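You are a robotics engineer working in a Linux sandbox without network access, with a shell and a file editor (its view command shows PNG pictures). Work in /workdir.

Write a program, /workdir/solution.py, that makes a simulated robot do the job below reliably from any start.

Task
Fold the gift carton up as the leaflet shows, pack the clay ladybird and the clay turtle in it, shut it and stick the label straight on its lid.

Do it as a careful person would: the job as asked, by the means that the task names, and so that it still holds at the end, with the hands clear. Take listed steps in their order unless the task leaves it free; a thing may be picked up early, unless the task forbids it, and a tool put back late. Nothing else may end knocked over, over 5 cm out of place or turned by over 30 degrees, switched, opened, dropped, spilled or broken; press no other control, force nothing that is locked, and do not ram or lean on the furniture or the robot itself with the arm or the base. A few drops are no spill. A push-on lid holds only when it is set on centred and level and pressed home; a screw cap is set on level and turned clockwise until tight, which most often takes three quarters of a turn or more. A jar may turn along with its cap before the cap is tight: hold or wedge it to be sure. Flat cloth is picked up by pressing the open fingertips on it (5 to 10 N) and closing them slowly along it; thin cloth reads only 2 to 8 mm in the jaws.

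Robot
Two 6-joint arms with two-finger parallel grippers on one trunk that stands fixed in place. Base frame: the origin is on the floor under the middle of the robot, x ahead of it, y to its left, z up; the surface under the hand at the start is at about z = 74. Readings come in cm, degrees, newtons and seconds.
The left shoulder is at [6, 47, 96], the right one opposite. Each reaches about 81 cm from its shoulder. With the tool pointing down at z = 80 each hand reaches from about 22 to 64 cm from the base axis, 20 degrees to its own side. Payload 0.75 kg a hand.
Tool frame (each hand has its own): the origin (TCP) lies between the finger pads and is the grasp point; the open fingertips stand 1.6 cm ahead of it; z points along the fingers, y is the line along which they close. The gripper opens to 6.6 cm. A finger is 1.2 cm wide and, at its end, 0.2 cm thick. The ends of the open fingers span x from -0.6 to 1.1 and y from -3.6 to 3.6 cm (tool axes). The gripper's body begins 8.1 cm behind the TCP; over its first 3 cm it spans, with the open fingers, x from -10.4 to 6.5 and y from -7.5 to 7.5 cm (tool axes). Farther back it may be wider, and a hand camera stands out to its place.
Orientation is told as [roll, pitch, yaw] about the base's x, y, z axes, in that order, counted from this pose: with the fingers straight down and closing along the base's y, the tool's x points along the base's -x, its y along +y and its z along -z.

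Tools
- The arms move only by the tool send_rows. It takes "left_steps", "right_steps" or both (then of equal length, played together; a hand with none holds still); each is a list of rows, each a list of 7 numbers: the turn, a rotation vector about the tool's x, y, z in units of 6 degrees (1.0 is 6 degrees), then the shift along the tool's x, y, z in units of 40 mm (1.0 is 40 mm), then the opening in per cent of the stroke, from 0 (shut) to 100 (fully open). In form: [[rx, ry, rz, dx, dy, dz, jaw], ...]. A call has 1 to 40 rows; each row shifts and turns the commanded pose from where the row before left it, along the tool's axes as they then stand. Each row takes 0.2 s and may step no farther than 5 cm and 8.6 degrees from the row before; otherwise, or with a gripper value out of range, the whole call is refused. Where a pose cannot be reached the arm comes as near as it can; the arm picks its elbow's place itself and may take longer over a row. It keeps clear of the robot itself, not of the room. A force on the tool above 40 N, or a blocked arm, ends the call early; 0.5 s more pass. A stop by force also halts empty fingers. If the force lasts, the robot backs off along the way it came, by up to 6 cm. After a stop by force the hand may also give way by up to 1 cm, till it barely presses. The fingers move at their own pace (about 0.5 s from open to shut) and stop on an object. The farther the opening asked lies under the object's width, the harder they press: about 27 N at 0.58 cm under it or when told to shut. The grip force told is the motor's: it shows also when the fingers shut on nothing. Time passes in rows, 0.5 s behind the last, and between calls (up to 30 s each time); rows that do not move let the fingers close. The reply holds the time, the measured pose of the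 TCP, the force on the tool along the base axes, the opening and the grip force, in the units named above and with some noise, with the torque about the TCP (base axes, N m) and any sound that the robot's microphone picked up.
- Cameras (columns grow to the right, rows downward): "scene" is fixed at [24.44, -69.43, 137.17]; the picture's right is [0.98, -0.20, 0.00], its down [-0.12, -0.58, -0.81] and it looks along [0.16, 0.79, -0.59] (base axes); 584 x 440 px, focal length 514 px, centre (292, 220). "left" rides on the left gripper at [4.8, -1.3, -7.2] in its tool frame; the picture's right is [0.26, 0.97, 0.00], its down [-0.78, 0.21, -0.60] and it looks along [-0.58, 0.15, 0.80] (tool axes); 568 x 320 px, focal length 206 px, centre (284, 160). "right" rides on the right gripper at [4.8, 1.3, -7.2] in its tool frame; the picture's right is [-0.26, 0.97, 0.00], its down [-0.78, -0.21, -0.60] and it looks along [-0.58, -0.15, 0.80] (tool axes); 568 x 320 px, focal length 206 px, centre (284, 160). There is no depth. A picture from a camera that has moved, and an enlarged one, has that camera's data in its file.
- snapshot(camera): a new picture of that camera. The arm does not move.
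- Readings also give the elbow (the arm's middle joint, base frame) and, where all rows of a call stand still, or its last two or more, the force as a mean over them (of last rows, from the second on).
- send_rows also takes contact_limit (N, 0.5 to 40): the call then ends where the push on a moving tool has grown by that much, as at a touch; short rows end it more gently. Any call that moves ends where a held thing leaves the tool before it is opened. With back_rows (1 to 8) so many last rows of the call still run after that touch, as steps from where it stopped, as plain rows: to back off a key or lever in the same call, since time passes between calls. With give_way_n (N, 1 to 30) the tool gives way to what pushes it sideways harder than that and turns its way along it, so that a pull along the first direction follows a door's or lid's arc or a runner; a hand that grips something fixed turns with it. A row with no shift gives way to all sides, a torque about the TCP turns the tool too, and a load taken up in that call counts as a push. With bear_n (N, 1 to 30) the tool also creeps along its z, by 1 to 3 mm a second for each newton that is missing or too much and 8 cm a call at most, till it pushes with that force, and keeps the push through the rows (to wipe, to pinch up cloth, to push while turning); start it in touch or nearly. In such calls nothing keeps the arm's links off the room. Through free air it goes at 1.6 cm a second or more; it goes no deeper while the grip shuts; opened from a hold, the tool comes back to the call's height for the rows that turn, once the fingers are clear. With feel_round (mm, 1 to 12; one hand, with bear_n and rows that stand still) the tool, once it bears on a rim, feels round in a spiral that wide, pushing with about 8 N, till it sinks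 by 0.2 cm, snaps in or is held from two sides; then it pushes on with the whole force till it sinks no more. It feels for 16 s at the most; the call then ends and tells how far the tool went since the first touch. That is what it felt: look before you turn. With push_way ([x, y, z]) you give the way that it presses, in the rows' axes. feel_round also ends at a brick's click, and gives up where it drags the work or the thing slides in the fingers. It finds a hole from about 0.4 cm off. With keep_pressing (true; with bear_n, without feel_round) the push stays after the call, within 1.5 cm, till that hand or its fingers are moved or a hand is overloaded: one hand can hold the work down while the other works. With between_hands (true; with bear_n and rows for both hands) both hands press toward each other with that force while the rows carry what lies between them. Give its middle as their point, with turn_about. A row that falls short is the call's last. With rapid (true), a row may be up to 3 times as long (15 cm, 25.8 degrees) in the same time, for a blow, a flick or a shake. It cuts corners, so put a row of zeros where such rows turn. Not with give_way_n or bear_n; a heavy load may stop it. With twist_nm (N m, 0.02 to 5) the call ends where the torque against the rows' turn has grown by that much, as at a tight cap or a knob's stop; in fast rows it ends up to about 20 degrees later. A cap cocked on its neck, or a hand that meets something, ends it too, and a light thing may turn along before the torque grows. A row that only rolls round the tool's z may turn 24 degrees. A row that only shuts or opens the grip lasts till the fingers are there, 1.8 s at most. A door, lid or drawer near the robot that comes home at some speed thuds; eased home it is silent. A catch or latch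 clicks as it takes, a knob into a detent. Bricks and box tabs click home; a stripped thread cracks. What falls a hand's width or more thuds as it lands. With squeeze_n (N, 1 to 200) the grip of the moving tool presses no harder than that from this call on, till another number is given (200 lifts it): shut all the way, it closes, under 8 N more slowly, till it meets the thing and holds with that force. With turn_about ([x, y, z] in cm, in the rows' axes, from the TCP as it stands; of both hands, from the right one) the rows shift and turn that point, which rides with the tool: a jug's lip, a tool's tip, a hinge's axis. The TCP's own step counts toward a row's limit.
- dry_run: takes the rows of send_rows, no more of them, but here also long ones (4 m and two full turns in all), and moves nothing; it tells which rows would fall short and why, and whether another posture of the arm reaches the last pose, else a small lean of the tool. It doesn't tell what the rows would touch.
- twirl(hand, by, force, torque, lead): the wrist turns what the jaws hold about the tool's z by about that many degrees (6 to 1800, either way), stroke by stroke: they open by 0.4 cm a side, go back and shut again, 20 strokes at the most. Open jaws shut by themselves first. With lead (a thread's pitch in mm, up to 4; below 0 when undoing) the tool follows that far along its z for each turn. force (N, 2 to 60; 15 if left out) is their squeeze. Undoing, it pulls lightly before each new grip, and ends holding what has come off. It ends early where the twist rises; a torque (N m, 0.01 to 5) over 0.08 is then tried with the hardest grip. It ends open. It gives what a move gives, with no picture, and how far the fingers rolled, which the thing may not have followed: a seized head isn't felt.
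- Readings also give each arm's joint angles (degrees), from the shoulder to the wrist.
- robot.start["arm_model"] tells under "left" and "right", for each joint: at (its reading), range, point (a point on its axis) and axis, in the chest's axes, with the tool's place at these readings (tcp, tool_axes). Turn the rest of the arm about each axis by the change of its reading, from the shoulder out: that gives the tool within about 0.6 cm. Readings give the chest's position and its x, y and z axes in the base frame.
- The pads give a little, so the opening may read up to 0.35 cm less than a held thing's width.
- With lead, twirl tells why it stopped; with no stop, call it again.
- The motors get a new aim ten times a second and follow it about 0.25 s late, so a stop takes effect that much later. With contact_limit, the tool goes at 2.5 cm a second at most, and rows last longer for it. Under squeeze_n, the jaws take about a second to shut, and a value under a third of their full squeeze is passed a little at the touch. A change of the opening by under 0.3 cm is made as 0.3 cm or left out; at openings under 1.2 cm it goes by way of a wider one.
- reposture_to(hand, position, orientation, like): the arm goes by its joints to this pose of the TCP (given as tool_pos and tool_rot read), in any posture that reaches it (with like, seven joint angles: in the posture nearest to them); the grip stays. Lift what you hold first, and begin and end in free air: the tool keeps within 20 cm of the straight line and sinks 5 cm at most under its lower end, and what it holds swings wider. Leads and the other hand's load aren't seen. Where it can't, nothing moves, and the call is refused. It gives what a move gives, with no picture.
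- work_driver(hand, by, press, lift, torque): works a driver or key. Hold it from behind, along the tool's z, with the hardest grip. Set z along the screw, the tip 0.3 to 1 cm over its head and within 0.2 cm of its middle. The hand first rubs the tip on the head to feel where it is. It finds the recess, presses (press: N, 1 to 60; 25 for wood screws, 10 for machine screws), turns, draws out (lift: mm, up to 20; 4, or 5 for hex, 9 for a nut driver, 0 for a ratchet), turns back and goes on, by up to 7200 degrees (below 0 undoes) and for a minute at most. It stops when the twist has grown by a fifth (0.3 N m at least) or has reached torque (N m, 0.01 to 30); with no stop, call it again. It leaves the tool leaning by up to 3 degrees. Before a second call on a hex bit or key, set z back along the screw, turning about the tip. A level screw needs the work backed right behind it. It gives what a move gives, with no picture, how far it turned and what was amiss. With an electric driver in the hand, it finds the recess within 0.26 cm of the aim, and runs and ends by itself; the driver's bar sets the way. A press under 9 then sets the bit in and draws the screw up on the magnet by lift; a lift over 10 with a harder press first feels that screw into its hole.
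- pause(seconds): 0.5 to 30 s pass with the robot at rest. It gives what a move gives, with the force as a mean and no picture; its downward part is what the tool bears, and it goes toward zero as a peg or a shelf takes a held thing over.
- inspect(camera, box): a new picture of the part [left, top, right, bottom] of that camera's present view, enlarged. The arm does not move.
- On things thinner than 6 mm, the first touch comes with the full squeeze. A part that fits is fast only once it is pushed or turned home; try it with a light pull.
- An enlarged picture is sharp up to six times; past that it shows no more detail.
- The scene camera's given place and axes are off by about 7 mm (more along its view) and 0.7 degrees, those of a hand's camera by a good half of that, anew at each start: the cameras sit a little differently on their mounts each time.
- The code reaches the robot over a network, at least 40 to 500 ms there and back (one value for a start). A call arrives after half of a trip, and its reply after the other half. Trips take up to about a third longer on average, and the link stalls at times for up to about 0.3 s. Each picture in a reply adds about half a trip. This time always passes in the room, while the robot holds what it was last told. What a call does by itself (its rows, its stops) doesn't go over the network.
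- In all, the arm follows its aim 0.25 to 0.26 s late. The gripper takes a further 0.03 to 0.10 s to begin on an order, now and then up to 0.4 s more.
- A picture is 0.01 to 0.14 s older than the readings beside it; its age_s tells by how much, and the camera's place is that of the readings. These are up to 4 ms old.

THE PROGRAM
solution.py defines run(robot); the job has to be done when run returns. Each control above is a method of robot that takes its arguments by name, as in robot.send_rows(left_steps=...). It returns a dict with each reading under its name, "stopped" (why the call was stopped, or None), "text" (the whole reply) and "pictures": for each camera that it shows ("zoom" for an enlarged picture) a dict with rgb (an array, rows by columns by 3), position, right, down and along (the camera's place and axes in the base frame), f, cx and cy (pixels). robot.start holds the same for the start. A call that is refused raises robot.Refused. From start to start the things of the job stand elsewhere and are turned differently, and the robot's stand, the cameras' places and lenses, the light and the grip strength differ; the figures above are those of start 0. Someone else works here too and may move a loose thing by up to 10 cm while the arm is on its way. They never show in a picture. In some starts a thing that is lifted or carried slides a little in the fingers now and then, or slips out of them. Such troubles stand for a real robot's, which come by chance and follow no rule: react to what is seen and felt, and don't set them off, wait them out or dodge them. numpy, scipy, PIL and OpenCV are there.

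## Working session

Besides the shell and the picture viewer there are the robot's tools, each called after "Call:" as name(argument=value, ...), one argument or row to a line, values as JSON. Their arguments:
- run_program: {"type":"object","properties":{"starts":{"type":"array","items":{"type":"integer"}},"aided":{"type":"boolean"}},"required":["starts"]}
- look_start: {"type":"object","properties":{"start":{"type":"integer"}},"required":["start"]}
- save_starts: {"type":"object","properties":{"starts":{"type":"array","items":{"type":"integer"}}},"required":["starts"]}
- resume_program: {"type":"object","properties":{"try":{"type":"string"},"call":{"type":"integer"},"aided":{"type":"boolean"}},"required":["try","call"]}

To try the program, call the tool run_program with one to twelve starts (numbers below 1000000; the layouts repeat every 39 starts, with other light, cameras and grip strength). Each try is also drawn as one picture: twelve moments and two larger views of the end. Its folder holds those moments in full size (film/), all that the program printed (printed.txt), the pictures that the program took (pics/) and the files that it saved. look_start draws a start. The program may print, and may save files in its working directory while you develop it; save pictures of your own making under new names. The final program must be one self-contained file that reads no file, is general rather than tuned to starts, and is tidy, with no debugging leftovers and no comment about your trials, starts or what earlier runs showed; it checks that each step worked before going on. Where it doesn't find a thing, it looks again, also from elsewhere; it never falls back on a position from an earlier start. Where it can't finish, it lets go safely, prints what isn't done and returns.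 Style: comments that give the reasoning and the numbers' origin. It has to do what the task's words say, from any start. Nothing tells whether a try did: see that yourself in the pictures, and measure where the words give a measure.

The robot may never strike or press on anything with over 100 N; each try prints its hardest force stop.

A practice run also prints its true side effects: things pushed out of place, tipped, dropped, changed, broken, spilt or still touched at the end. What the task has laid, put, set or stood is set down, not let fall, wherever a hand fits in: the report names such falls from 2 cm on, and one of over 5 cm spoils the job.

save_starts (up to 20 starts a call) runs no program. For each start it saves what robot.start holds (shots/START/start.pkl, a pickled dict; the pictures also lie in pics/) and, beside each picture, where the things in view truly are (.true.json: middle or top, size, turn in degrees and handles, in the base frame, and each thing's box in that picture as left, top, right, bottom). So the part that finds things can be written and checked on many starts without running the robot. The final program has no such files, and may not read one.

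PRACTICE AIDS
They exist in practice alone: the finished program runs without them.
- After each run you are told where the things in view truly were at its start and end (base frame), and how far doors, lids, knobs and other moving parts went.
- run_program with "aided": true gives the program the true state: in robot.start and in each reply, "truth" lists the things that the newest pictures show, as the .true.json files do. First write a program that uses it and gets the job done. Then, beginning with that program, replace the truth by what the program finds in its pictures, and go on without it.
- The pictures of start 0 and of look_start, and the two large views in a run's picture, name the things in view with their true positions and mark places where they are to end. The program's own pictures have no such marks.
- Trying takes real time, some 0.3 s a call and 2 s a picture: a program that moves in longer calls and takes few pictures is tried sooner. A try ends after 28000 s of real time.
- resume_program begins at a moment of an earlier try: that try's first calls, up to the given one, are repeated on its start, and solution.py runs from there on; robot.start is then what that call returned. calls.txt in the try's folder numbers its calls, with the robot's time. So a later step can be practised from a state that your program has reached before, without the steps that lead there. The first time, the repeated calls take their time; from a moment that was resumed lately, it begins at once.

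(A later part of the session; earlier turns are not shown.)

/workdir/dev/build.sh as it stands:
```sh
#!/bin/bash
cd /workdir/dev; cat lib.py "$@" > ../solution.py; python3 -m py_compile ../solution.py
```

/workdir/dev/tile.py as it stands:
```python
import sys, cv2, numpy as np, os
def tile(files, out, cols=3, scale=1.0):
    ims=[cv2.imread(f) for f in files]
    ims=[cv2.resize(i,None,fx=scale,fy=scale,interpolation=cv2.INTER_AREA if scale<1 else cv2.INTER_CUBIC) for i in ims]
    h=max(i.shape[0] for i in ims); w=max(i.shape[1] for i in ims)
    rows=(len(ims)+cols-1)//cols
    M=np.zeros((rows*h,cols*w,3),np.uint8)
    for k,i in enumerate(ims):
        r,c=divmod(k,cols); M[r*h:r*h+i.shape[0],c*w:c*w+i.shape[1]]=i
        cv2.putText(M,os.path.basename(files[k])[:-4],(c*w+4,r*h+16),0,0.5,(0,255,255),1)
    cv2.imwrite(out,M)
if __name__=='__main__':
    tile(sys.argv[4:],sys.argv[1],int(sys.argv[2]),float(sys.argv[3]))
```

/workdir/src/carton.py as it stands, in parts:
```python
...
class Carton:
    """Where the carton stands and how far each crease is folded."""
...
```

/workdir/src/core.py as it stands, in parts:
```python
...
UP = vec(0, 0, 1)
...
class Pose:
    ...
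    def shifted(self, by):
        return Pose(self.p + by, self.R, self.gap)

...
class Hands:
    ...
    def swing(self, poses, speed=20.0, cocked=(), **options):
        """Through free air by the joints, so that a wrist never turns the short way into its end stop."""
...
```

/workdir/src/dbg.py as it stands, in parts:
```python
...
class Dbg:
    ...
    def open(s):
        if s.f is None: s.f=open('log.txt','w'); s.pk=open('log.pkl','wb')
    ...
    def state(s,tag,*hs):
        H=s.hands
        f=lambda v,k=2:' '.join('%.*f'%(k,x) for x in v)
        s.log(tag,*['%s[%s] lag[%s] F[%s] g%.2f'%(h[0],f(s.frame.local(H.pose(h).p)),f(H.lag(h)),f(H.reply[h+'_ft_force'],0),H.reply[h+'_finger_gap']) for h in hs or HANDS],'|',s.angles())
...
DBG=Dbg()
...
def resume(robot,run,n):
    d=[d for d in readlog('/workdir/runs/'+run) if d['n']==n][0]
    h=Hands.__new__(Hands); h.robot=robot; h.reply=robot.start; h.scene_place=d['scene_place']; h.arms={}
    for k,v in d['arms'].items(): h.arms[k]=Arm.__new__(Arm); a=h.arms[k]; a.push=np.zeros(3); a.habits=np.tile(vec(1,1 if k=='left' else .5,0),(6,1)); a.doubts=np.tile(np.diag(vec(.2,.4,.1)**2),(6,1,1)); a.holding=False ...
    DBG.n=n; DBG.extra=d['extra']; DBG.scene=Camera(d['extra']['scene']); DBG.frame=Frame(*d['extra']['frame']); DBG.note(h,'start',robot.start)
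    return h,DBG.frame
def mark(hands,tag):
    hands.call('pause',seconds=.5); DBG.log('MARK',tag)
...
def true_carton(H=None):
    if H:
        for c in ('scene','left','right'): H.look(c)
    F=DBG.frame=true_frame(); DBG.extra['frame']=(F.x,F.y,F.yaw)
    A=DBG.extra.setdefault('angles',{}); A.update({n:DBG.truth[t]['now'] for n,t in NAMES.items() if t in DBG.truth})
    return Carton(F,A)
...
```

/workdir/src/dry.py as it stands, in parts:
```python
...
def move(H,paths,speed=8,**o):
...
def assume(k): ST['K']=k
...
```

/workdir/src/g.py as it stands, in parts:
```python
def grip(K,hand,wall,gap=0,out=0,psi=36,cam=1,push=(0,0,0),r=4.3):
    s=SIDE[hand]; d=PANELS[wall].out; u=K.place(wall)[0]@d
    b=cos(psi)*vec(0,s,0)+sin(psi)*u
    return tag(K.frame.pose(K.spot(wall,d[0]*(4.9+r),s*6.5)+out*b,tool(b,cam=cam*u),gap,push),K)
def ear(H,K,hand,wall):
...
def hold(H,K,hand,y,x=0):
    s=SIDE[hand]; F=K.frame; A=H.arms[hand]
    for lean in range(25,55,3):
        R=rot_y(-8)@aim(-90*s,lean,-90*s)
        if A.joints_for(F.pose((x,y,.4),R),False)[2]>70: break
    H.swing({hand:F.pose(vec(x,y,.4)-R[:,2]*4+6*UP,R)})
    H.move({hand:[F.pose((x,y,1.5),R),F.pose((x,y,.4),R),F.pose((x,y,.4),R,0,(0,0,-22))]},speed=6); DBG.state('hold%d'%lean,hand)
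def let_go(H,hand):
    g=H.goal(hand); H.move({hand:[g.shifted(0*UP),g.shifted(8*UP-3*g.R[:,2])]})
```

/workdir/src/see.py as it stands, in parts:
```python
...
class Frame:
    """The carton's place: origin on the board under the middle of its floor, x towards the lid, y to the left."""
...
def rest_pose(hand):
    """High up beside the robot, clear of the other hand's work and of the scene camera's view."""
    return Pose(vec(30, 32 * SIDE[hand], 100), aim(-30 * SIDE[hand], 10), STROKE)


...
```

```bash
cd /workdir/src; for f in dbg.py g.py x8.py x11.py dry.py geo.py build.sh env.py ../dev/last.sh; do echo "#### $f"; cat $f; done
```

```text
#### dbg.py

import pickle, os, time, copy
class Dbg:
    def __init__(s): s.n=0; s.truth={}; s.f=None; s.extra={}
    def open(s):
        if s.f is None: s.f=open('log.txt','w'); s.pk=open('log.pkl','wb')
    def log(s,*a):
        s.open(); print(s.n,*[np.round(x,2).tolist() if isinstance(x,(np.ndarray,float,np.floating)) else x for x in a],file=s.f,flush=True)
    def note(s,hands,kind,r):
        s.open(); s.hands=hands
        s.now={t['name'].replace('gift carton ',''):t for t in r.get('truth',[])}; s.truth.update(s.now)
        d={k:v for k,v in r.items() if k not in('pictures','text')}; d.update(kind=kind,n=s.n,arms={h:dict(a.__dict__,command=(a.command.p,a.command.R)) for h,a in hands.arms.items()},scene_place=hands.scene_place,extra=s.extra)
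        pickle.dump(d,s.pk); s.pk.flush()
        if kind not in('snapshot','inspect','start'):
            e=[l for l in r['text'].split('\n') if not l.startswith(('left_','right_','clock','chest','left joints','right joints','stops so far'))]
            if e: s.log('!!',e)
        for c in r.get('pictures',{}).values():
            if kind!='start':
                os.makedirs('my',exist_ok=True); cv2.imwrite('my/%03d.png'%s.n,c['rgb'][:,:,::-1]); pickle.dump({k:v for k,v in c.items() if k!='rgb'},open('my/%03d.pkl'%s.n,'wb'))
    def calibrated(s,hands,frame,views,pictures):
        s.extra['frame']=(frame.x,frame.y,frame.yaw); s.frame=frame
        s.log('frame',vec(frame.x,frame.y,frame.yaw),s.truth.get('gift carton',{}).get('centre'))
        for h in HANDS:
            a=hands.arms[h]; e=a.errors
            s.log(h,e,[(len(ed[0]),round(float(np.median(abs(edge_misses(c,a.camera_at(c.joints),frame,ed)))),2)) for hh,c,ed in views if hh==h],(pictures[h][0].project(FINGER_CORNERS,(a.mount[0]+e[6:9],rot_vec(e[9:12])@a.mount[1]))-finger_corners(pictures[h],a)).ravel())
    def state(s,tag,*hs):
        H=s.hands
        f=lambda v,k=2:' '.join('%.*f'%(k,x) for x in v)
        s.log(tag,*['%s[%s] lag[%s] F[%s] g%.2f'%(h[0],f(s.frame.local(H.pose(h).p)),f(H.lag(h)),f(H.reply[h+'_ft_force'],0),H.reply[h+'_finger_gap']) for h in hs or HANDS],'|',s.angles())
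    def angles(s):
        ab=lambda k:''.join(w[0] for w in k.split()) if ' ' in k else k
        c=s.now.get('gift carton')
        return ' '.join('%s=%.0f'%(ab(k),t['now']) for k,t in sorted(s.now.items()) if 'now' in t and abs(t['now'])>.5)+(' C%.1f,%.1f,%.1f y%.0f t%.0f'%(*s.frame.local(vec(*c['centre'])),c['yaw']+90-s.frame.yaw,c['tilt']) if c else '')
    def zoom(s,local,half):
        c=s.scene; P=s.frame.point(local); u,v=c.project(P,s.hands.scene_place); k=half*c.f/np.linalg.norm(P-c.p)
        H,W=440,584; a=min(k*W/H,W/2); k=min(k,H/2); u=np.clip(u,a,W-a); v=np.clip(v,k,H-k)
        return s.hands.look('scene',[u-a,v-k,u+a,v+k])
DBG=Dbg()
_call=Hands.call
def _logged(self,control,**kw):
    r=_call(self,control,**kw); DBG.n+=1; DBG.note(self,control,r); return r
Hands.call=_logged
def readlog(d):
    f=open(d+'/log.pkl','rb'); L=[]
    while True:
        try: L.append(pickle.load(f))
        except EOFError: return L
def begin(robot):
    h=Hands(robot); DBG.scene=Camera(robot.start['pictures']['scene']); DBG.extra['scene']={k:(v if k!='rgb' else v[:1,:1]) for k,v in robot.start['pictures']['scene'].items()}; DBG.note(h,'start',robot.start); return h
def resume(robot,run,n):
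    d=[d for d in readlog('/workdir/runs/'+run) if d['n']==n][0]
    h=Hands.__new__(Hands); h.robot=robot; h.reply=robot.start; h.scene_place=d['scene_place']; h.arms={}
    for k,v in d['arms'].items(): h.arms[k]=Arm.__new__(Arm); a=h.arms[k]; a.push=np.zeros(3); a.habits=np.tile(vec(1,1 if k=='left' else .5,0),(6,1)); a.doubts=np.tile(np.diag(vec(.2,.4,.1)**2),(6,1,1)); a.holding=False; a.__dict__.update(v); a.command=Pose(*a.command[:2],a.gap)
    DBG.n=n; DBG.extra=d['extra']; DBG.scene=Camera(d['extra']['scene']); DBG.frame=Frame(*d['extra']['frame']); DBG.note(h,'start',robot.start)
    return h,DBG.frame
def mark(hands,tag):
    hands.call('pause',seconds=.5); DBG.log('MARK',tag)
def true_frame():
    t=DBG.truth; c=t['gift carton']
    ys=[atan2(v['axis'][1],v['axis'][0]) for k,v in DBG.now.items() if k in('front wall','back wall','lid','left outer wall','right outer wall')]
    return Frame(c['centre'][0],c['centre'][1],np.mean([(y+45)%90-45 for y in ys]+[c['yaw']+90]))
def finger(F,p,R,gap,side,push=(0,0,0)):
    y=R[:,1]*np.sign(R[:,1]@vec(*side)); return F.pose(vec(*p)-y*gap/2,R,gap,push)
def tag(pose,k): pose.k=k; return pose
def tool(back,jaw=None,cam=None):
    z=-unit(vec(*back))
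    if jaw is not None: y=unit(vec(*jaw)-z*(z@vec(*jaw))); return np.stack([np.cross(y,z),y,z],1)
    x=unit(vec(*cam)-z*(z@vec(*cam))); return np.stack([x,np.cross(z,x),z],1)
NAMES={'front':'front wall','back':'back wall','lid':'lid','tuck':'tuck flap'}
for _s in HANDS: NAMES.update({_s+' front ear':_s+' front ear',_s+' back ear':_s+' back ear',_s+' wing':_s+' lid wing',_s+' outer':_s+' outer wall',_s+' rim':_s+' wall top',_s+' inner':_s+' inner wall'})
def true_carton(H=None):
    if H:
        for c in ('scene','left','right'): H.look(c)
    F=DBG.frame=true_frame(); DBG.extra['frame']=(F.x,F.y,F.yaw)
    A=DBG.extra.setdefault('angles',{}); A.update({n:DBG.truth[t]['now'] for n,t in NAMES.items() if t in DBG.truth})
    return Carton(F,A)
def assume(k): pass
#### g.py
def grip(K,hand,wall,gap=0,out=0,psi=36,cam=1,push=(0,0,0),r=4.3):
    s=SIDE[hand]; d=PANELS[wall].out; u=K.place(wall)[0]@d
    b=cos(psi)*vec(0,s,0)+sin(psi)*u
    return tag(K.frame.pose(K.spot(wall,d[0]*(4.9+r),s*6.5)+out*b,tool(b,cam=cam*u),gap,push),K)
def ear(H,K,hand,wall):
    s=SIDE[hand]; d=PANELS[wall].out[0]; name='%s %s ear'%(hand,wall); F=K.frame; R=aim(-90*s,58,0)
    def at(a,gap,r=2.9,off=-.5,out=0):
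        k=K.folded({name:a}); return tag(finger(F,k.spot(name,d*7.2,s*(8+r),off)+out*vec(0,s,.5),aim(-90*s,58,d*s*np.interp(a,(30,90),(25,0))),gap,(-d,0,0)),k)
    H.swing({hand:at(0,0,off=-2.3,out=5).shifted(3*UP)},cocked=[hand]); H.move({hand:at(0,0,off=-2.3,out=3)}); H.settle(hand); H.look(hand)
    H.move({hand:[at(0,0,off=-2.3),at(30,0),at(55,1,3.4,0)]},speed=5); DBG.state('e55',hand); H.move({hand:[at(70,3,3.3,0),at(90,5.5,3.1,-.2)]},speed=5); DBG.state('e90',hand)
    H.move({hand:[at(110,5.5,off=-.2),at(130,5,off=-.2)]},speed=4); DBG.state('e130',hand)
    def pinch(gap,y=5.6,a=160): return tag(finger(F,K.spot(wall,d*7.2,s*y,-.15),R,gap,(d,0,0)),K.folded({name:a}))
    H.move({hand:[pinch(2.8,5.8,135),pinch(.9)]},speed=3,hold=2); H.look(hand); DBG.state('pinched',hand); H.call('pause',seconds=4)
    H.move({hand:[at(130,5,off=-.2),at(100,5.5,off=-.4),at(95,5.5,off=-.4,out=5)]},speed=6); DBG.state('eout',hand)
    return K.folded({name:95})
def roll(H,K,hand):
    s=SIDE[hand]; F=K.frame; O,T,I=(hand+' '+n for n in('outer','rim','inner'))
    def at(phi,gap,lean,r=19.2,off=-.2):
        k=K.folded({O:92,T:phi/2,I:phi/2}); return tag(finger(F,k.spot(I,-.5,s*r,off),rot_y(-9)@aim(-90*s,lean,-90*s),gap,(0,-s,0)),k)
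    for P in ([(20,0,20),(45,2,15)],[(70,5,10),(90,6.6,5)],[(110,6.6,3),(130,6.6,0)]):
        H.move({hand:[at(*p) for p in P]},speed=4); DBG.state('phi%d'%P[-1][0],hand)
    H.look(hand)
    def pinch(gap,z,phi): return tag(finger(F,(-.5,s*8.5,z),rot_y(-9)@aim(-90*s,0,-90*s),gap,(0,s,0)),K.folded({O:90,T:phi/2,I:phi/2}))
    for p in ((4,2.3,140),(2.5,1.8,160),(1.6,1.8,170),(1.1,1.8,180),(.7,1.8,180),(0,1.8,180)):
        H.move({hand:pinch(*p)},speed=2,hold=1); DBG.state('pinch%.1f'%p[0],hand); DBG.log(H.reply[hand+'_finger_force'])
    H.move({hand:F.pose((-.5,s*8,1.8),rot_y(-9)@aim(-90*s,0,-90*s),4)},speed=2,hold=3); H.look(hand); DBG.state('opened',hand)
def hold(H,K,hand,y,x=0):
    s=SIDE[hand]; F=K.frame; A=H.arms[hand]
    for lean in range(25,55,3):
        R=rot_y(-8)@aim(-90*s,lean,-90*s)
        if A.joints_for(F.pose((x,y,.4),R),False)[2]>70: break
    H.swing({hand:F.pose(vec(x,y,.4)-R[:,2]*4+6*UP,R)})
    H.move({hand:[F.pose((x,y,1.5),R),F.pose((x,y,.4),R),F.pose((x,y,.4),R,0,(0,0,-22))]},speed=6); DBG.state('hold%d'%lean,hand)
def let_go(H,hand):
    g=H.goal(hand); H.move({hand:[g.shifted(0*UP),g.shifted(8*UP-3*g.R[:,2])]})
#### x8.py
def grip(K,hand,wall,gap=0,out=0,psi=36,cam=1,push=(0,0,0),r=4.3):
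    s=SIDE[hand]; d=PANELS[wall].out; u=K.place(wall)[0]@d
    b=cos(psi)*vec(0,s,0)+sin(psi)*u
    return tag(K.frame.pose(K.spot(wall,d[0]*(4.9+r),s*6.5)+out*b,tool(b,cam=cam*u),gap,push),K)
def run(robot):
    H,F=resume(robot,'008_start3',24); K=Carton(F)
    hp=(1.5,1); A=H.arms['left']; P=F.point((*hp,0)); far=np.linalg.norm((P-A.shoulder)[:2])
    Rh=aim(A.heading_to(P),np.interp(far,(40,62),(8,28)),-90)
    R=aim(72,60,90); G=6.6; dn=(0,0,-1)
    def edge(a,push,out=0,down=0,t=0,X=7.8):
        k=K.folded({'right back ear':a}); return finger(F,k.spot('right back ear',X,-12.6-out,0.03),R,G,dn,(0,push*cos(a)+t*sin(a),-push*sin(a)-down+t*cos(a)))
    H.swing({'right':edge(0,0,1).shifted(8*UP),'left':F.pose((*hp,5),Rh)},cocked=['right'])
    H.move({'right':edge(0,0,1).shifted(1.5*UP),'left':F.pose((*hp,1.5),Rh)}); DBG.state('pre'); H.settle(*HANDS); DBG.log(H.arms['right'].bias)
    H.move({'left':[F.pose((*hp,.4),Rh),F.pose((*hp,.4),Rh,0,(0,0,-24))]},speed=3)
    H.look('right'); H.look('scene'); DBG.state('held')
    push=7
    H.move({'right':[edge(0,0,.6,0),edge(0,0,0,1),edge(0,push,0,2)],'left':[H.goal('left')]*2+[F.pose((*hp,.4),Rh,0,(0,-3,-24))]},speed=2); DBG.state('touch')
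    for a in (20,40):
        H.move({'right':[edge(a-10,push,t=min(a-10,20)*.1),edge(a,push,t=2)]},speed=2); DBG.state('a%d'%a,'right')
        if H.lag('right')[1]>1.: return
    H.move({'right':[edge(35,2),edge(30,0,.8)],'left':F.pose((*hp,.4),Rh,0,(0,0,-24))},speed=3)
    K=K.folded({'right back ear':20}); assume(K)
    H.move({'right':[edge(10,0,.8),edge(0,0,.6,1),edge(0,1,-1,0,X=8.5)]},speed=3); DBG.state('under','right')
    Rg=F.R.T@grip(K.folded({'back':62}),'right','back').R; R0=aim(72,62,90)
    def root(a,Y=-7.3,t=0,push=0,X=9.8):
        k=K.folded({'back':a}); part=np.interp(a,(15,62),(0,1))
        return tag(finger(F,k.spot('back',X,Y,0.05-a*.003),R0@rot_vec(part*turn_of(R0.T@Rg)),G,(sin(a),0,-cos(a)),(-t*sin(a),push,t*cos(a))),k)
    H.move({'right':[root(0,-8.9,X=9.5),root(0,push=8)],'left':[H.goal('left'),F.pose((*hp,.4),Rh,0,(0,-4,-24))]},speed=3); DBG.state('wedged','right')
    for AA in ((5,10,15,20),(30,40),(50,62)):
        H.move({'right':[root(a,np.interp(a,(20,62),(-7.3,-6.5)),min(a,20)*.2,8*max(0,1-a/20),np.interp(a,(20,62),(9.8,9.2))) for a in AA],'left':F.pose((*hp,.4),Rh,0,(0,0,-24))},speed=3); DBG.state('w%d'%AA[-1],'right')
    K=K.folded({'back':62,'right back ear':0})
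    H.move({'right':grip(K,'right','back')},speed=2,hold=2); DBG.state('gripped','right'); H.look('right')
    H.move({'left':H.goal('left').shifted((0,0,8))}); H.swing({'left':F.pose((0,20,22),aim(-60,50,0),6.6)},cocked=['left']); mark(H,'gripped')
    def st(back,front,tilt,lift,yaw,X=39): return Carton(Frame(X,F.y,yaw,tilt,lift),{'back':back,'front':front})
    H.move({'right':[grip(k,'right','back') for k in (st(62,0,0,0,0,F.x),st(40,0,-15,4,0,F.x),st(34,0,0,7,0,F.x),st(34,0,8,7,-22))]},speed=4); DBG.state('lifted','right')
    now=[34,0,8,7,-22]; K=st(*now); o=dict(cam=-1,psi=34,r=4.6)
    H.swing({'left':grip(K,'left','front',6.6,8,**o)},cocked=['left']); H.settle('left'); H.look('left')
    H.move({'left':grip(K,'left','front',6.6,0,**o)},speed=5); H.look('left'); H.look('scene')
    H.move({'left':grip(K,'left','front',0,0,**o)},speed=2,hold=2); DBG.state('both'); mark(H,'both')
    def to(*new):
        S=np.linspace(now,new,7)[1:]; now[:]=new
        H.move({'left':[grip(st(*s),'left','front',**o) for s in S],'right':[grip(st(*s),'right','back') for s in S]},speed=4); DBG.state(str(new))
    to(34,80,0,7,-15); to(34,150,-4,7,-5); H.call('pause',seconds=10); true_carton(H); DBG.frame=F
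    to(34,75,-4,7,-5); to(90,72,15,3,0); to(150,68,55,2,0); H.call('pause',seconds=10); true_carton(H); DBG.frame=F
    to(88,88,0,2,0); to(88,88,0,0,0); K=st(*now)
    H.move({'left':[grip(K,'left','front',5,x,**o) for x in (0,8)]},speed=4); true_carton(H); DBG.state('free'); mark(H,'walls')
#### x11.py
def grip(K,hand,wall,gap=0,out=0,psi=36,cam=1,push=(0,0,0),r=4.3):
    s=SIDE[hand]; d=PANELS[wall].out; u=K.place(wall)[0]@d
    b=cos(psi)*vec(0,s,0)+sin(psi)*u
    return tag(K.frame.pose(K.spot(wall,d[0]*(4.9+r),s*6.5)+out*b,tool(b,cam=cam*u),gap,push),K)
def ear(H,K,hand,wall):
    s=SIDE[hand]; d=PANELS[wall].out[0]; name='%s %s ear'%(hand,wall); F=K.frame; R=aim(-90*s,58,0)
    def at(a,gap,r=2.9,off=-.5,out=0):
        k=K.folded({name:a}); return tag(finger(F,k.spot(name,d*7.2,s*(8+r),off)+out*vec(0,s,.5),aim(-90*s,58,d*s*np.interp(a,(30,90),(25,0))),gap,(-d,0,0)),k)
    H.swing({hand:at(0,0,off=-2.3,out=5).shifted(3*UP)},cocked=[hand]); H.move({hand:at(0,0,off=-2.3,out=3)}); H.settle(hand); H.look(hand)
    H.move({hand:[at(0,0,off=-2.3),at(30,0),at(55,1,3.4,0)]},speed=5); DBG.state('e55',hand); H.move({hand:[at(70,3,3.3,0),at(90,5.5,3.1,-.2)]},speed=5); DBG.state('e90',hand)
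    H.move({hand:[at(110,5.5,off=-.2),at(130,5,off=-.2)]},speed=4); DBG.state('e130',hand)
    def pinch(gap,y=5.6,a=160): return tag(finger(F,K.spot(wall,d*7.2,s*y,-.15),R,gap,(d,0,0)),K.folded({name:a}))
    H.move({hand:[pinch(2.8,5.8,135),pinch(.9)]},speed=3,hold=2); H.look(hand); DBG.state('pinched',hand); H.call('pause',seconds=4)
    H.move({hand:[at(130,5,off=-.2),at(100,5.5,off=-.4),at(95,5.5,off=-.4,out=5)]},speed=6); DBG.state('eout',hand)
    return K.folded({name:95})
def roll(H,K,hand):
    s=SIDE[hand]; F=K.frame; O,T,I=(hand+' '+n for n in('outer','rim','inner'))
    def at(phi,gap,lean,r=19.2,off=-.2):
        k=K.folded({O:92,T:phi/2,I:phi/2}); return tag(finger(F,k.spot(I,-.5,s*r,off),rot_y(-9)@aim(-90*s,lean,-90*s),gap,(0,-s,0)),k)
    for P in ([(20,0,20),(45,2,15)],[(70,5,10),(90,6.6,5)],[(110,6.6,3),(130,6.6,0)]):
        H.move({hand:[at(*p) for p in P]},speed=4); DBG.state('phi%d'%P[-1][0],hand)
    H.look(hand)
    def pinch(gap,z,phi): return tag(finger(F,(-.5,s*8.5,z),rot_y(-9)@aim(-90*s,0,-90*s),gap,(0,s,0)),K.folded({O:90,T:phi/2,I:phi/2}))
    for p in ((4,2.3,140),(2.5,1.8,160),(1.6,1.8,170),(1.1,1.8,180),(.7,1.8,180),(0,1.8,180)):
        H.move({hand:pinch(*p)},speed=2,hold=1); DBG.state('pinch%.1f'%p[0],hand); DBG.log(H.reply[hand+'_finger_force'])
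    H.move({hand:F.pose((-.5,s*8,1.8),rot_y(-9)@aim(-90*s,0,-90*s),4)},speed=2,hold=3); H.look(hand); DBG.state('opened',hand)
def hold(H,K,hand,y,x=0):
    s=SIDE[hand]; F=K.frame; A=H.arms[hand]
    for lean in range(25,55,3):
        R=rot_y(-8)@aim(-90*s,lean,-90*s)
        if A.joints_for(F.pose((x,y,.4),R),False)[2]>70: break
    H.swing({hand:F.pose(vec(x,y,.4)-R[:,2]*4+6*UP,R)})
    H.move({hand:[F.pose((x,y,1.5),R),F.pose((x,y,.4),R),F.pose((x,y,.4),R,0,(0,0,-22))]},speed=6); DBG.state('hold%d'%lean,hand)
def let_go(H,hand):
    g=H.goal(hand); H.move({hand:[g.shifted(0*UP),g.shifted(8*UP-3*g.R[:,2])]})
def run(robot):
    H,F=resume(robot,'025_start3',79); K=Carton(F,{'back':80,'front':80}); assume(K)
    H.move({'right':[grip(K,'right','back'),grip(K,'right','back',4),grip(K,'right','back',4,9)]})
    hold(H,K,'right',2); K=true_carton(H)
    for w in ('front','back'): K=ear(H,K,'left',w)
    let_go(H,'right'); H.swing({'right':rest_pose('right')}); hold(H,K,'left',-2); K=true_carton(H)
    for w in ('back','front'): K=ear(H,K,'right',w)
    let_go(H,'left'); hold(H,K,'left',4.5); K=true_carton(H); F=K.frame; DBG.state('ears'); mark(H,'ears')
    s=-1; h='right'; X=-2.6
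    def R(lean): return rot_y(-9)@aim(-90*s,lean,-90*s)
    def at(a,b,lean,r=20.7,off=0,push=0,down=0):
        k=K.folded({h+' outer':a,h+' rim':b/2,h+' inner':b/2}); return tag(F.pose(k.spot(h+' inner',X,s*r,off),R(lean),0,(0,-s*push*cos(a+b/2),-push*sin(a+b/2)-down)),k)
    H.move({h:H.goal(h).shifted((0,0,8))}); H.swing({h:at(0,0,42,21.8,5)}); H.move({h:at(0,0,42,21.8,1.2)}); H.settle(h)
    H.move({h:[at(0,0,42,21.6),at(0,0,42,down=1),at(0,0,42,push=3.5,down=2)]},speed=2); H.look('left'); H.look('scene'); DBG.state('touch',h)
    for a in (4,10,18,28): H.move({h:at(a,min(a,20),42,push=3.5)},speed=3); DBG.state('a%d'%a,h)
    for p in ((25,15,42,20.7,-1.5),(35,15,42,19.5,-.8),(50,15,40,18.6,-.5),(70,15,32,18.4,-.4),(90,15,24,18.6,-.3)): H.move({h:at(*p)},speed=4); DBG.state(str(p[0]),h)
    H.look(h); mark(H,'up'); roll(H,K,h)
    H.move({h:H.goal(h).shifted((0,0,10))}); true_carton(H); DBG.state('done'); mark(H,'right side')
#### dry.py
import sys; sys.path.insert(0,'/workdir/src')
import geo,env,traceback
from geo import *
G=dict(env.__dict__); ST={'K':None}; OX,OFF=map(float,sys.argv[2].split(',')); SHOW=[int(a) for a in sys.argv[3:]]; SH=[]
class Fake:
    start={'text':''}
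def fake_resume(robot,run,n):
    L=[d for d in readlog('/workdir/runs/'+run) if d['n']<=n]; H,F=resume(Fake(),run,n); H.reply=L[-1]
    for d in L: DBG.truth.update({t['name'].replace('gift carton ',''):t for t in d.get('truth',[])})
    DBG.now=DBG.truth; K=true_carton(); ST['C0']=[33.5,0]
    for a in H.arms.values(): g=a.goal; a.errors=np.zeros(18); a.joints=a.joints_for(g.shifted((OX,OFF,0) if g.p[2]<95 else (0,0,0)))
    K.frame=Frame(K.frame.x+OX,K.frame.y+OFF,K.frame.yaw); ST['C0']=[33.5+OX,OFF]
    ST['K']=K; ST['n']=0; return H,K.frame
def report(items,H):
    ST['n']+=1; worst={}
    for poses,K in items:
        for h,p in poses.items():
            ARMS[h].joints=H.arms[h].joints.copy(); ARMS[h].joints[4]=-1 if getattr(p,'c',H.arms[h].joints[4]<0) else 1
            q=ARMS[h].joints_for(p)
            if h in ST and abs(q-ST[h]).max()>80: worst[h+'J']='%s JUMP %s'%(h[0],np.round(q))
            ST[h]=q
        if os.environ.get('Q') and (poses,K)==items[-1]: worst['q']=' '.join(str(np.round(ST[h]).astype(int).tolist()) for h in poses)
        for s in check(poses,K,ST['C0'],.7):
            k,_,v=s.rpartition(' ')
            if 'UNREACH' in s:
                if not getattr(poses['left' if s[0]=='l' else 'right'],'free',0): worst[s[:9]]=s
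            elif (k not in worst or float(v)<float(worst[k].split()[-1])) and not('.f' in k[:3] and k[3] in '+-' and ('/floor' in k or (float(v)>-.25 and k.split('/')[1] in PANELS))): worst[k]=s
    if ST['n'] in SHOW: SH.append((str(ST['n']),*items[-1]))
    if worst: print(ST['n'],'L'+'<'.join(str(f.lineno) for f in traceback.extract_stack()[::-1] if f.filename==sys.argv[1]),', '.join(worst.values()))
def setp(H,poses):
    for h,p in poses.items(): a=H.arms[h]; a.joints=a.joints_for(p); a.gap=p.gap; a.push=p.push
def move(H,paths,speed=8,**o):
    paths={h:p if isinstance(p,list) else [p] for h,p in paths.items()}; items=[]
    for i in range(max(map(len,paths.values()))):
        a={h:H.goal(h) for h in HANDS}; b=dict(a); b.update({h:p[min(i,len(p)-1)] for h,p in paths.items()})
        K0=ST['K']; K1=next((p.k for p in b.values() if hasattr(p,'k')),K0)
        n=int(max(np.linalg.norm(a[h].p-b[h].p)/3+np.linalg.norm(turn_of(a[h].R.T@b[h].R))/25 for h in HANDS))+1
        for t in np.arange(1,n+1)/n: items.append(({h:a[h].towards(b[h],t) for h in HANDS},Carton(Frame(*(K0.frame.numbers*(1-t)+t*K1.frame.numbers)),{k:K0.angles[k]*(1-t)+t*K1.angles[k] for k in PANELS})))
        ST['K']=K1; setp(H,b)
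    report(items,H); return True
def turn_joints(H,E,gaps,speed=0,**o):
    items=[]
    for t in np.linspace(0,1,9)[1:]:
        d={h:H.goal(h) for h in HANDS}
        for h in E: a=H.arms[h]; q=a.joints+t*(E[h]-a.joints); d[h]=a.pose_at(q,a.gap+t*(gaps[h]-a.gap)); d[h].c=q[4]<0; d[h].free=t<1
        items.append((d,ST['K']))
    for h in E: a=H.arms[h]; a.joints=E[h]; a.gap=gaps[h]; a.push=np.zeros(3)
    report(items,H); return True
Arm.learn=lambda *a:None; Hands.move=move; Hands.turn_joints=turn_joints; Hands.pose=Hands.goal
for m in ('look','call','settle'): setattr(Hands,m,lambda *a,**k:None)
Dbg.note=lambda s,h,*a:setattr(s,'hands',h); Dbg.state=Dbg.log=Dbg.zoom=lambda *a:None
def tc(H=None): return ST['K']
def assume(k): ST['K']=k
G.update(resume=fake_resume,true_carton=tc,assume=assume)
exec(compile(open('/workdir/src/'+sys.argv[1]).read(),sys.argv[1],'exec'),G); G['run'](None)
if SH: cv2.imwrite('/workdir/dev/v.png',np.hstack([draw(p,K,ST['C0'],t) for t,p,K in SH[:4]]))
#### geo.py
# offline clearance checker
from env import *
from scipy.spatial import ConvexHull
import itertools
def box(x,y,z): return np.array(list(itertools.product(x,y,z)),float)
def parts(hand,gap):
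    P={}
    for s,n in ((1,'f+'),(-1,'f-')):
        g=gap/2
        P[n]=np.array([(x,s*(g+y),1.6) for x in(-.2,.8) for y in(0,.2)]+[(x,s*(g+y),-4.4) for x in(-2.6,2.9) for y in(.3,2.5)]+[(x,s*(g+y),-8.1) for x in(-2.6,2.9) for y in(.3,2.7)])
    P['rail']=box((-2.6,2.6),(-7.5,7.5),(-8.1,-10))
    yc=-1.3*SIDE[hand]
    P['cam']=box((2.6,6.5),(yc-1,yc+1),(-7.2,-9.2))
    P['d405']=np.r_[box((-10.4,),(-2.1,2.1),(-9.5,)),box((-11,),(-2.1,2.1),(-12,)),box((-2,),(-2.1,2.1),(-11,-14)),box((-6.3,),(-2.1,2.1),(-11,-14))]
    P['wrist']=box((-3,3),(-3,3),(-10,-22))
    return P
def cloud(V,step=.5):
    h=ConvexHull(V); out=[V]
    for s in h.simplices:
        for a,b in ((0,1),(1,2),(0,2)):
            n=int(np.linalg.norm(V[s[a]]-V[s[b]])/step)+2; out.append(np.linspace(V[s[a]],V[s[b]],n))
    return np.concatenate(out)
def sd(V,pts):
    e=ConvexHull(V).equations; return (pts@e[:,:3].T+e[:,3]).max(1).min()
def panel_cloud(name,step=.4):
    c=PANELS[name].corners; out=[np.linspace(a,b,int(np.linalg.norm(a-b)/step)+2) for a,b in zip(c,np.roll(c,-1,0))]
    g=[(x,y,.15) for x in np.arange(c[:,0].min(),c[:,0].max(),.7) for y in np.arange(c[:,1].min(),c[:,1].max(),.7) if cv2.pointPolygonTest(c[:,:2].astype(np.float32),(x,y),False)>0]
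    return np.concatenate(out+[np.array(g).reshape(-1,3)])
PC={n:panel_cloud(n) for n in PANELS}
START=pickle.load(open('/workdir/shots/3/start.pkl','rb')); ARMS={h:Arm(h,START) for h in HANDS}
def world(hand,pose):
    W={n:(V-TIP)@pose.R.T+pose.p for n,V in parts(hand,pose.gap).items()}
    a=ARMS[hand]; q=a.joints_for(pose); up=rot_z(q[0])@rot_y(q[1]); fo=up@rot_y(q[2]); el=a.shoulder+up@UPPER_ARM
    W['fore']=box((-2.5,2.5),(-3,3),(0,30))@fo.T+el
    return W
def room(C0):
    return {'stand':box((0,18),(-70,70),(74,83.3)),'feeder':box((C0[0]+9.2,C0[0]+21),(C0[1]-38,C0[1]-26),(74,82.1)),'label':box((C0[0]+6.7,C0[0]+10),(C0[1]-34.5,C0[1]-29.5),(82,82.2))}
def check(poses,K,C0=None,lim=1.0):
    W={h:world(h,p) for h,p in poses.items()}; out=[]
    env=room(C0 if C0 is not None else (K.frame.x,K.frame.y))
    pcs={n:K.frame.point(PC[n]@K.place(n)[0].T+K.place(n)[1]) for n in PANELS}
    for h,w in W.items():
        if not ARMS[h].reaches(poses[h]): out.append('%s UNREACH %s'%(h[0],np.round(ARMS[h].joints_for(poses[h]))))
        for n,V in w.items():
            d=V[:,2].min()-BOARD
            if d<lim and n[0]!='f': out.append('%s.%s/board %.1f'%(h[0],n,d))
            cl=cloud(V)
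            for m,U in env.items():
                d=min(sd(U,cl),sd(V,cloud(U,1.)))
                if d<lim: out.append('%s.%s/%s %.1f'%(h[0],n,m,d))
            for m,pc in pcs.items():
                d=sd(V,pc)-.15
                if d<(lim if n[:2] not in('f+','f-') else .3): out.append('%s.%s/%s %.1f'%(h[0],n,m,d))
            if h=='left' and 'right' in W:
                for m,U in W['right'].items():
                    if np.linalg.norm(U.mean(0)-V.mean(0))<30:
                        d=min(sd(U,cl),sd(V,cloud(U)))
                        if d<lim+.5: out.append('l.%s/r.%s %.1f'%(n,m,d))
    return out
def draw(poses,K,C0=None,text='',S=9,size=380):
    ims=[]; F=K.frame
    for A in (np.array([[0,-1,0],[-1,0,0]]),np.array([[0,-1,0],[0,0,-1]]),np.array([[1,0,0],[0,0,-1]])):
        top=A[1,2]==0; im=np.full((size if top else 260,size,3),255,np.uint8)
        pr=lambda P:np.round(F.local(P)@A.T*S+(size/2,size/2+30 if top else 245)).astype(np.int32)
        for m,U in room(C0 if C0 is not None else (F.x,F.y)).items(): cv2.polylines(im,[cv2.convexHull(pr(U))],True,(170,170,170))
        for n,p in PANELS.items():
            R,t=K.place(n); cv2.polylines(im,[pr(F.point(p.corners@R.T+t))],True,(160,60,230),1,cv2.LINE_AA)
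        for h,p in poses.items():
            for V in world(h,p).values(): cv2.polylines(im,[cv2.convexHull(pr(V))],True,(200,60,0) if h=='left' else (0,130,0),1,cv2.LINE_AA)
        ims.append(im)
    im=np.vstack(ims); cv2.putText(im,text,(3,14),0,.5,(0,0,0)); im[:,-1]=0; return im
def show(items,C0=None):
    for t,p,K in items: print(t,check(p,K,C0))
    cv2.imwrite('/workdir/dev/v.png',np.hstack([draw(p,K,C0,t) for t,p,K in items[:4]]))
#### build.sh
#!/bin/bash
cd /workdir/src; cat core.py see.py $(cat parts.txt 2>/dev/null) dbg.py "$@" > ../solution.py; python3 -m py_compile ../solution.py
#### env.py
import sys,os
for f in ['core.py','see.py']+(open('/workdir/src/parts.txt').read().split() if os.path.exists('/workdir/src/parts.txt') else [])+['dbg.py']: exec(compile(open('/workdir/src/'+f).read(),f,'exec'))
np.set_printoptions(precision=2,suppress=True,linewidth=200)
#### ../dev/last.sh
#!/bin/bash
# last.sh cols scale : log and montage of the newest run
cd /workdir; R=$(ls -d runs/* | tail -1); echo $R $(date +%T); sed -E "s/ [a-z]+=-?1\b//g" $R/log.txt | cut -c1-260 | tail -${3:-70}; tail -5 $R/printed.txt; ls $R/my/*.png >/dev/null 2>&1 && python3 dev/tile.py dev/v.png ${1:-3} ${2:-0.8} $R/my/*.png
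```

View /workdir/start0/pics/000_scene.png

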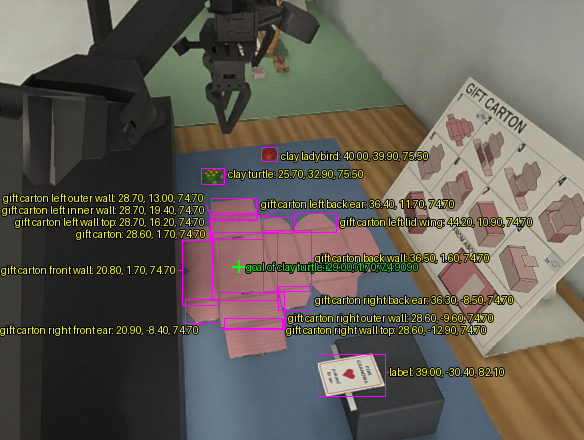

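```bash
cd /workdir/src; python3 - <<'E'
g=open('g.py').read()
run='''def run(robot):
    H,F=resume(robot,'025_start3',79); K=Carton(F,{'back':80,'front':80}); assume(K)
    def st(back,lift,X): return Carton(Frame(X,F.y,0,0,lift),{'back':back,'front':80})
    H.move({'right':[grip(k,'right','back') for k in (st(72,2,F.x),st(72,2,F.x-5.5),st(80,0,F.x-5.5))]},speed=5); K=st(80,0,F.x-5.5)
    H.move({'right':[grip(K,'right','back',4),grip(K,'right','back',4,4),grip(K,'right','back',4,5).shifted(7*UP)]})
    K=true_carton(H); hold(H,K,'right',2); K=true_carton(H)
    for w in ('front','back'): K=ear(H,K,'left',w)
    let_go(H,'right'); H.swing({'right':rest_pose('right')}); hold(H,K,'left',-1); K=true_carton(H); mark(H,'left ears')
    for w in ('back','front'): K=ear(H,K,'right',w)
    K=true_carton(H); F=K.frame; DBG.state('ears'); mark(H,'ears')
'''
open('x11.py','w').write(g+run)
E
python3 dry.py x11.py 0,0
```

```text
1 L39 r.f+/back -0.5, r.f+/right back ear -0.5, r.f+/right wing -0.7, r.rail/right wing 0.4, r.cam/right wing -0.8
2 L40 r.rail/right wing 0.4, r.cam/right wing 0.1
7 L9<42 l.rail/stand -0.1
8 L10<42 l.rail/stand -0.1
9 L10<42 l.f+/left front ear -0.3
11 L13<42 l.f-/front -0.5, l.f-/left front ear -0.5
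16 L10<42 l.f-/left back ear -0.3
17 L11<42 l.rail/left wing 0.5
18 L13<42 l.f+/back -0.5, l.f+/left back ear -0.5, l.f+/left wing -0.8, l.rail/left wing -0.0, l.d405/left wing 0.7
19 L14<42 l.rail/left wing 0.5
24 L33<43 l.rail/left front ear 0.3
25 L9<44 l.rail/left front ear 0.3
26 L9<44 l.rail/left front ear 0.3
27 L9<44 l.rail/left front ear 0.3, r.rail/feeder -0.6, r.wrist/feeder -0.1
28 L10<44 l.rail/left front ear 0.3, r.wrist/feeder -0.1, r.f+/right back ear -0.3
29 L10<44 l.rail/left front ear 0.3
30 L11<44 l.rail/left front ear 0.3, r.rail/right wing 0.5
31 L13<44 l.rail/left front ear 0.3, r.f-/back -0.5, r.f-/right back ear -0.5, r.f-/right wing -0.8, r.rail/right wing -0.0, r.d405/right wing 0.7
32 L14<44 l.rail/left front ear 0.3, r.rail/right wing 0.5
33 L9<44 l.rail/left front ear 0.3
34 L9<44 l.rail/left front ear 0.3, r.rail/stand -0.1
35 L10<44 l.rail/left front ear 0.3, r.rail/stand -0.1
36 L10<44 l.rail/left front ear 0.3
37 L11<44 l.rail/left front ear 0.3
38 L13<44 l.rail/left front ear 0.3, r.f+/front -0.5, r.f+/right front ear -0.5
39 L14<44 l.rail/left front ear 0.3
```

```bash
cd /workdir/src; sed -i 's/out\*vec(0,s,.5)/out*vec(0,s*.8,.8)/' x11.py g.py; python3 dry.py x11.py 0,0 | grep -E "feeder|stand|UNR|JUMP|label"; ./build.sh x11.py
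```

```text
7 L9<42 l.rail/stand 0.1
8 L10<42 l.rail/stand -0.1
27 L9<44 l.rail/left front ear 0.3, r.rail/feeder 0.6, r.wrist/feeder 0.6
28 L10<44 l.rail/left front ear 0.3, r.wrist/feeder 0.0, r.f+/right back ear -0.3
34 L9<44 l.rail/left front ear 0.3, r.rail/stand 0.1
35 L10<44 l.rail/left front ear 0.3, r.rail/stand -0.1
```

Call:
resume_program(
  try="025_start3",
  call=79,
  aided=true,
)

```text
start 3: the program ran to its end; ended at 331 s after 74 calls; force stops 0; side effects: gift is still touched; picture: runs/031_start3/film.png
truly, at the start (base frame, cm): gift carton middle [33.5, 0.1, 74.7], turned -90.0 degrees; clay ladybird middle [50.1, 21.9, 75.5], turned -81.0 degrees; gift carton inside top [33.9, 0.1, 74.9], turned -90.0 degrees; clay turtle middle [49.0, 34.8, 75.5], turned -90.0 degrees; label middle [43.9, -32.0, 82.1], turned -90.0 degrees; gift carton right outer wall middle [33.4, -11.2, 74.7], turned to 0.0 degrees (shut 90.0, open 0.0); gift carton right wall top middle [33.4, -14.5, 74.7], turned to -0.0 degrees (shut 90.0, open 0.0); gift carton right inner wall middle [33.4, -17.7, 74.7], turned to -0.0 degrees (shut 90.0, open 0.0); gift carton right front ear middle [25.7, -10.0, 74.7], turned to -0.0 degrees (shut 90.0, open 0.0); gift carton right back ear middle [41.1, -10.1, 74.7], turned to 0.0 degrees (shut 90.0, open 0.0); gift carton front wall middle [25.7, 0.1, 74.7], turned to 0.0 degrees (shut 90.0, open 0.0); gift carton back wall middle [41.4, 0.0, 74.7], turned to -0.0 degrees (shut 90.0, open 0.0); blue craft board middle [41.0, 0.0, 74.3], turned -90.0 degrees; gift carton left inner wall middle [33.6, 17.8, 74.7], turned to -0.0 degrees (shut 90.0, open 0.0); gift carton right lid wing middle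 [49.0, -9.3, 74.7], turned to 0.0 degrees (shut 90.0, open 0.0); gift carton left wall top middle [33.5, 14.6, 74.7], turned to -0.0 degrees (shut 90.0, open 0.0)
truly, at the end (base frame, cm): gift carton middle [33.5, 2.3, 74.7], turned -89.0 degrees; clay ladybird middle [50.1, 21.9, 75.5], turned -81.0 degrees; gift carton inside top [33.9, 2.3, 74.9], turned -89.0 degrees; clay turtle middle [49.0, 34.8, 75.5], turned -90.0 degrees; label middle [43.9, -32.0, 82.1], turned -90.0 degrees; gift carton front wall middle [28.0, 2.2, 77.6], turned to 76.9 degrees (shut 90.0, open 0.0); gift carton back wall middle [39.2, 2.3, 77.6], turned to 74.0 degrees (shut 90.0, open 0.0); gift carton right front ear middle [30.1, -5.5, 78.0], turned to 97.3 degrees (shut 90.0, open 0.0); gift carton right back ear middle [37.3, -5.2, 78.0], turned to 101.7 degrees (shut 90.0, open 0.0); gift carton left front ear middle [29.9, 9.9, 78.0], turned to 97.2 degrees (shut 90.0, open 0.0); blue craft board middle [40.9, 0.1, 74.3], turned -90.0 degrees; gift carton left back ear middle [37.1, 10.0, 78.0], turned to 99.4 degrees (shut 90.0, open 0.0); gift carton right wall top middle [33.7, -12.3, 74.8], turned to -0.0 degrees (shut 90.0, open 0.0); gift carton right outer wall middle [33.7, -9.0, 74.7], turned to 0.0 degrees (shut 90.0, open 0.0); gift carton right inner wall middle [33.8, -15.5, 74.8], turned to -0.0 degrees (shut 90.0, open 0.0); gift carton left outer wall middle [33.4, 13.6, 74.7], turned to 0.0 degrees (shut 90.0, open 0.0)
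truly, parts that move: gift carton right outer wall turns from 90 (shut) to 0 (open) degrees: 0 at the start, -0.4 to 0.1 on the way, 0 at the end; gift carton right wall top turns from 90 (shut) to 0 (open) degrees: -0 at the start, -0 to -0 on the way, -0 at the end; gift carton right inner wall turns from 90 (shut) to 0 (open) degrees: -0 at the start, -0 to -0 on the way, -0 at the end; gift carton right front ear turns from 90 (shut) to 0 (open) degrees: -0 at the start, -1.3 to 167.2 on the way, 97.3 at the end; gift carton right back ear turns from 90 (shut) to 0 (open) degrees: 0 at the start, 0 to 172 on the way, 101.7 at the end; gift carton front wall turns from 90 (shut) to 0 (open) degrees: 0 at the start, 0 to 92.3 on the way, 76.9 at the end; gift carton back wall turns from 90 (shut) to 0 (open) degrees: -0 at the start, -0 to 87.9 on the way, 74 at the end; gift carton left inner wall turns from 90 (shut) to 0 (open) degrees: -0 at the start, -0 to -0 on the way, -0 at the end
```

```bash
cd /workdir; dev/last.sh 4 0.5 60
```

```text
runs/031_start3 11:42:56
88 hold25 r[-0.10 1.84 0.17] lag[-0.10 -0.16 -0.23] F[0 2 24] g0.00 | bw=78 fw=81 C0.0,0.9,0.1 y2 t0
97 e55 l[-3.41 9.95 2.66] lag[-0.40 -0.09 -0.10] F[-7 3 4] g0.96 | bw=78 fw=92 lfe=54 C0.0,0.0,0.1 y-0 t0
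98 e90 l[-5.01 8.34 2.71] lag[-0.05 0.14 -0.21] F[4 -2 -10] g5.44 | bw=78 fw=81 lfe=91 C0.0,0.0,0.1 y-0 t0
99 e130 l[-5.18 6.38 2.93] lag[0.27 0.10 0.13] F[-2 6 5] g5.18 | bw=78 fw=74 lfe=123 rbe=8 C0.0,0.0,0.1 y-0 t0
101 pinched l[-4.90 5.70 2.47] lag[0.06 0.10 0.07] F[4 -2 -6] g0.93 | bw=78 fw=85 lfe=167 rbe=8 C0.0,0.0,0.1 y-0 t0
103 eout l[-5.23 12.19 6.83] lag[-0.09 0.04 -0.07] F[4 -3 -9] g5.44 | bw=78 fw=77 lfe=97 C0.0,0.0,0.1 y-0 t0
109 e55 l[3.57 10.43 2.57] lag[0.42 0.43 -0.30] F[8 -0 -9] g0.93 | bw=88 fw=77 lbe=45 lfe=97 C-0.1,0.0,0.1 y-0 t0
110 e90 l[5.21 8.29 2.92] lag[0.12 0.10 -0.11] F[-6 5 5] g5.51 | bw=79 fw=77 lbe=91 lfe=97 C-0.1,0.0,0.1 y-0 t0
111 e130 l[5.41 6.38 2.78] lag[-0.16 0.09 -0.10] F[-6 6 4] g5.03 | bw=70 fw=77 lbe=124 lfe=97 C-0.1,0.0,0.1 y-0 t0
113 pinched l[5.14 5.87 2.19] lag[0.06 0.27 -0.18] F[-6 5 5] g0.93 | bw=80 fw=77 lbe=169 lfe=97 llw=4 C-0.1,0.0,0.1 y-0 t0
115 eout l[5.01 12.22 6.84] lag[-0.25 0.06 -0.16] F[6 -4 -8] g5.55 | bw=75 fw=77 lbe=99 lfe=97 llw=4 C-0.1,0.0,0.1 y-0 t0
121 hold25 l[-0.21 -0.76 0.26] lag[-0.22 0.23 -0.14] F[2 -2 21] g0.00 | bw=73 fw=77 lbe=99 lfe=97 rbe=8 C0.2,0.4,0.1 y-1 t0
125 MARK left ears
133 e55 r[3.97 -10.51 2.81] lag[0.56 -0.49 -0.26] F[8 3 -10] g0.96 | bw=84 fw=77 lbe=99 lfe=97 rbe=45 C0.0,0.0,0.1 y0 t0
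134 e90 r[5.42 -8.43 3.22] lag[0.05 -0.23 -0.05] F[-7 -6 4] g5.48 | bw=78 fw=77 lbe=99 lfe=97 rbe=92 C0.0,0.0,0.1 y0 t0
135 e130 r[5.75 -6.37 3.00] lag[-0.10 -0.08 -0.05] F[-7 -7 6] g4.88 | bw=68 fw=77 lbe=99 lfe=97 rbe=129 C0.0,0.0,0.1 y0 t0
137 pinched r[5.18 -5.73 2.33] lag[-0.10 -0.13 0.03] F[-4 -5 5] g0.85 | bw=81 fw=77 lbe=99 lfe=97 rbe=172 C0.0,0.0,0.1 y0 t0
139 eout r[5.65 -12.28 7.15] lag[0.11 -0.13 -0.07] F[6 4 -8] g5.51 | bw=74 fw=77 lbe=99 lfe=97 rbe=102 C0.0,0.0,0.1 y0 t0
143 e55 r[-3.62 -10.19 2.71] lag[-0.44 -0.18 -0.18] F[-6 -5 4] g0.96 | bw=74 fw=91 lbe=99 lfe=97 rbe=102 rfe=49 C0.0,0.0,0.1 y0 t0
144 e90 r[-4.97 -8.49 2.98] lag[0.16 -0.29 -0.09] F[4 3 -10] g5.44 | bw=74 fw=82 lbe=99 lfe=97 rbe=102 rfe=90 C0.0,0.0,0.1 y0 t0
145 e130 r[-5.40 -6.57 2.93] lag[0.22 -0.28 0.02] F[-3 -7 5] g5.14 | bw=74 fw=73 lbe=99 lfe=97 rbe=102 rfe=123 C0.0,0.0,0.1 y0 t0
147 pinched r[-4.87 -5.79 2.34] lag[0.24 -0.19 -0.02] F[4 3 -9] g0.93 | bw=74 fw=85 lbe=99 lfe=97 rbe=102 rfe=167 C0.0,0.1,0.1 y0 t0
149 eout r[-5.24 -12.28 7.11] lag[0.06 -0.13 0.07] F[4 5 -8] g5.59 | bw=74 fw=77 lbe=99 lfe=97 rbe=102 rfe=97 C0.0,0.1,0.1 y0 t0
152 ears l[-0.43 -1.17 0.26] lag[-0.26 0.32 -0.14] F[3 -2 24] g0.00 r[-5.24 -12.37 7.11] lag[0.06 -0.13 0.07] F[4 5 -8] g5.59 | bw=74 fw=77 lbe=99 lfe=97 rbe=102 rfe=97 C0.0,0.0,0.1 y0 t0
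153 MARK ears
```

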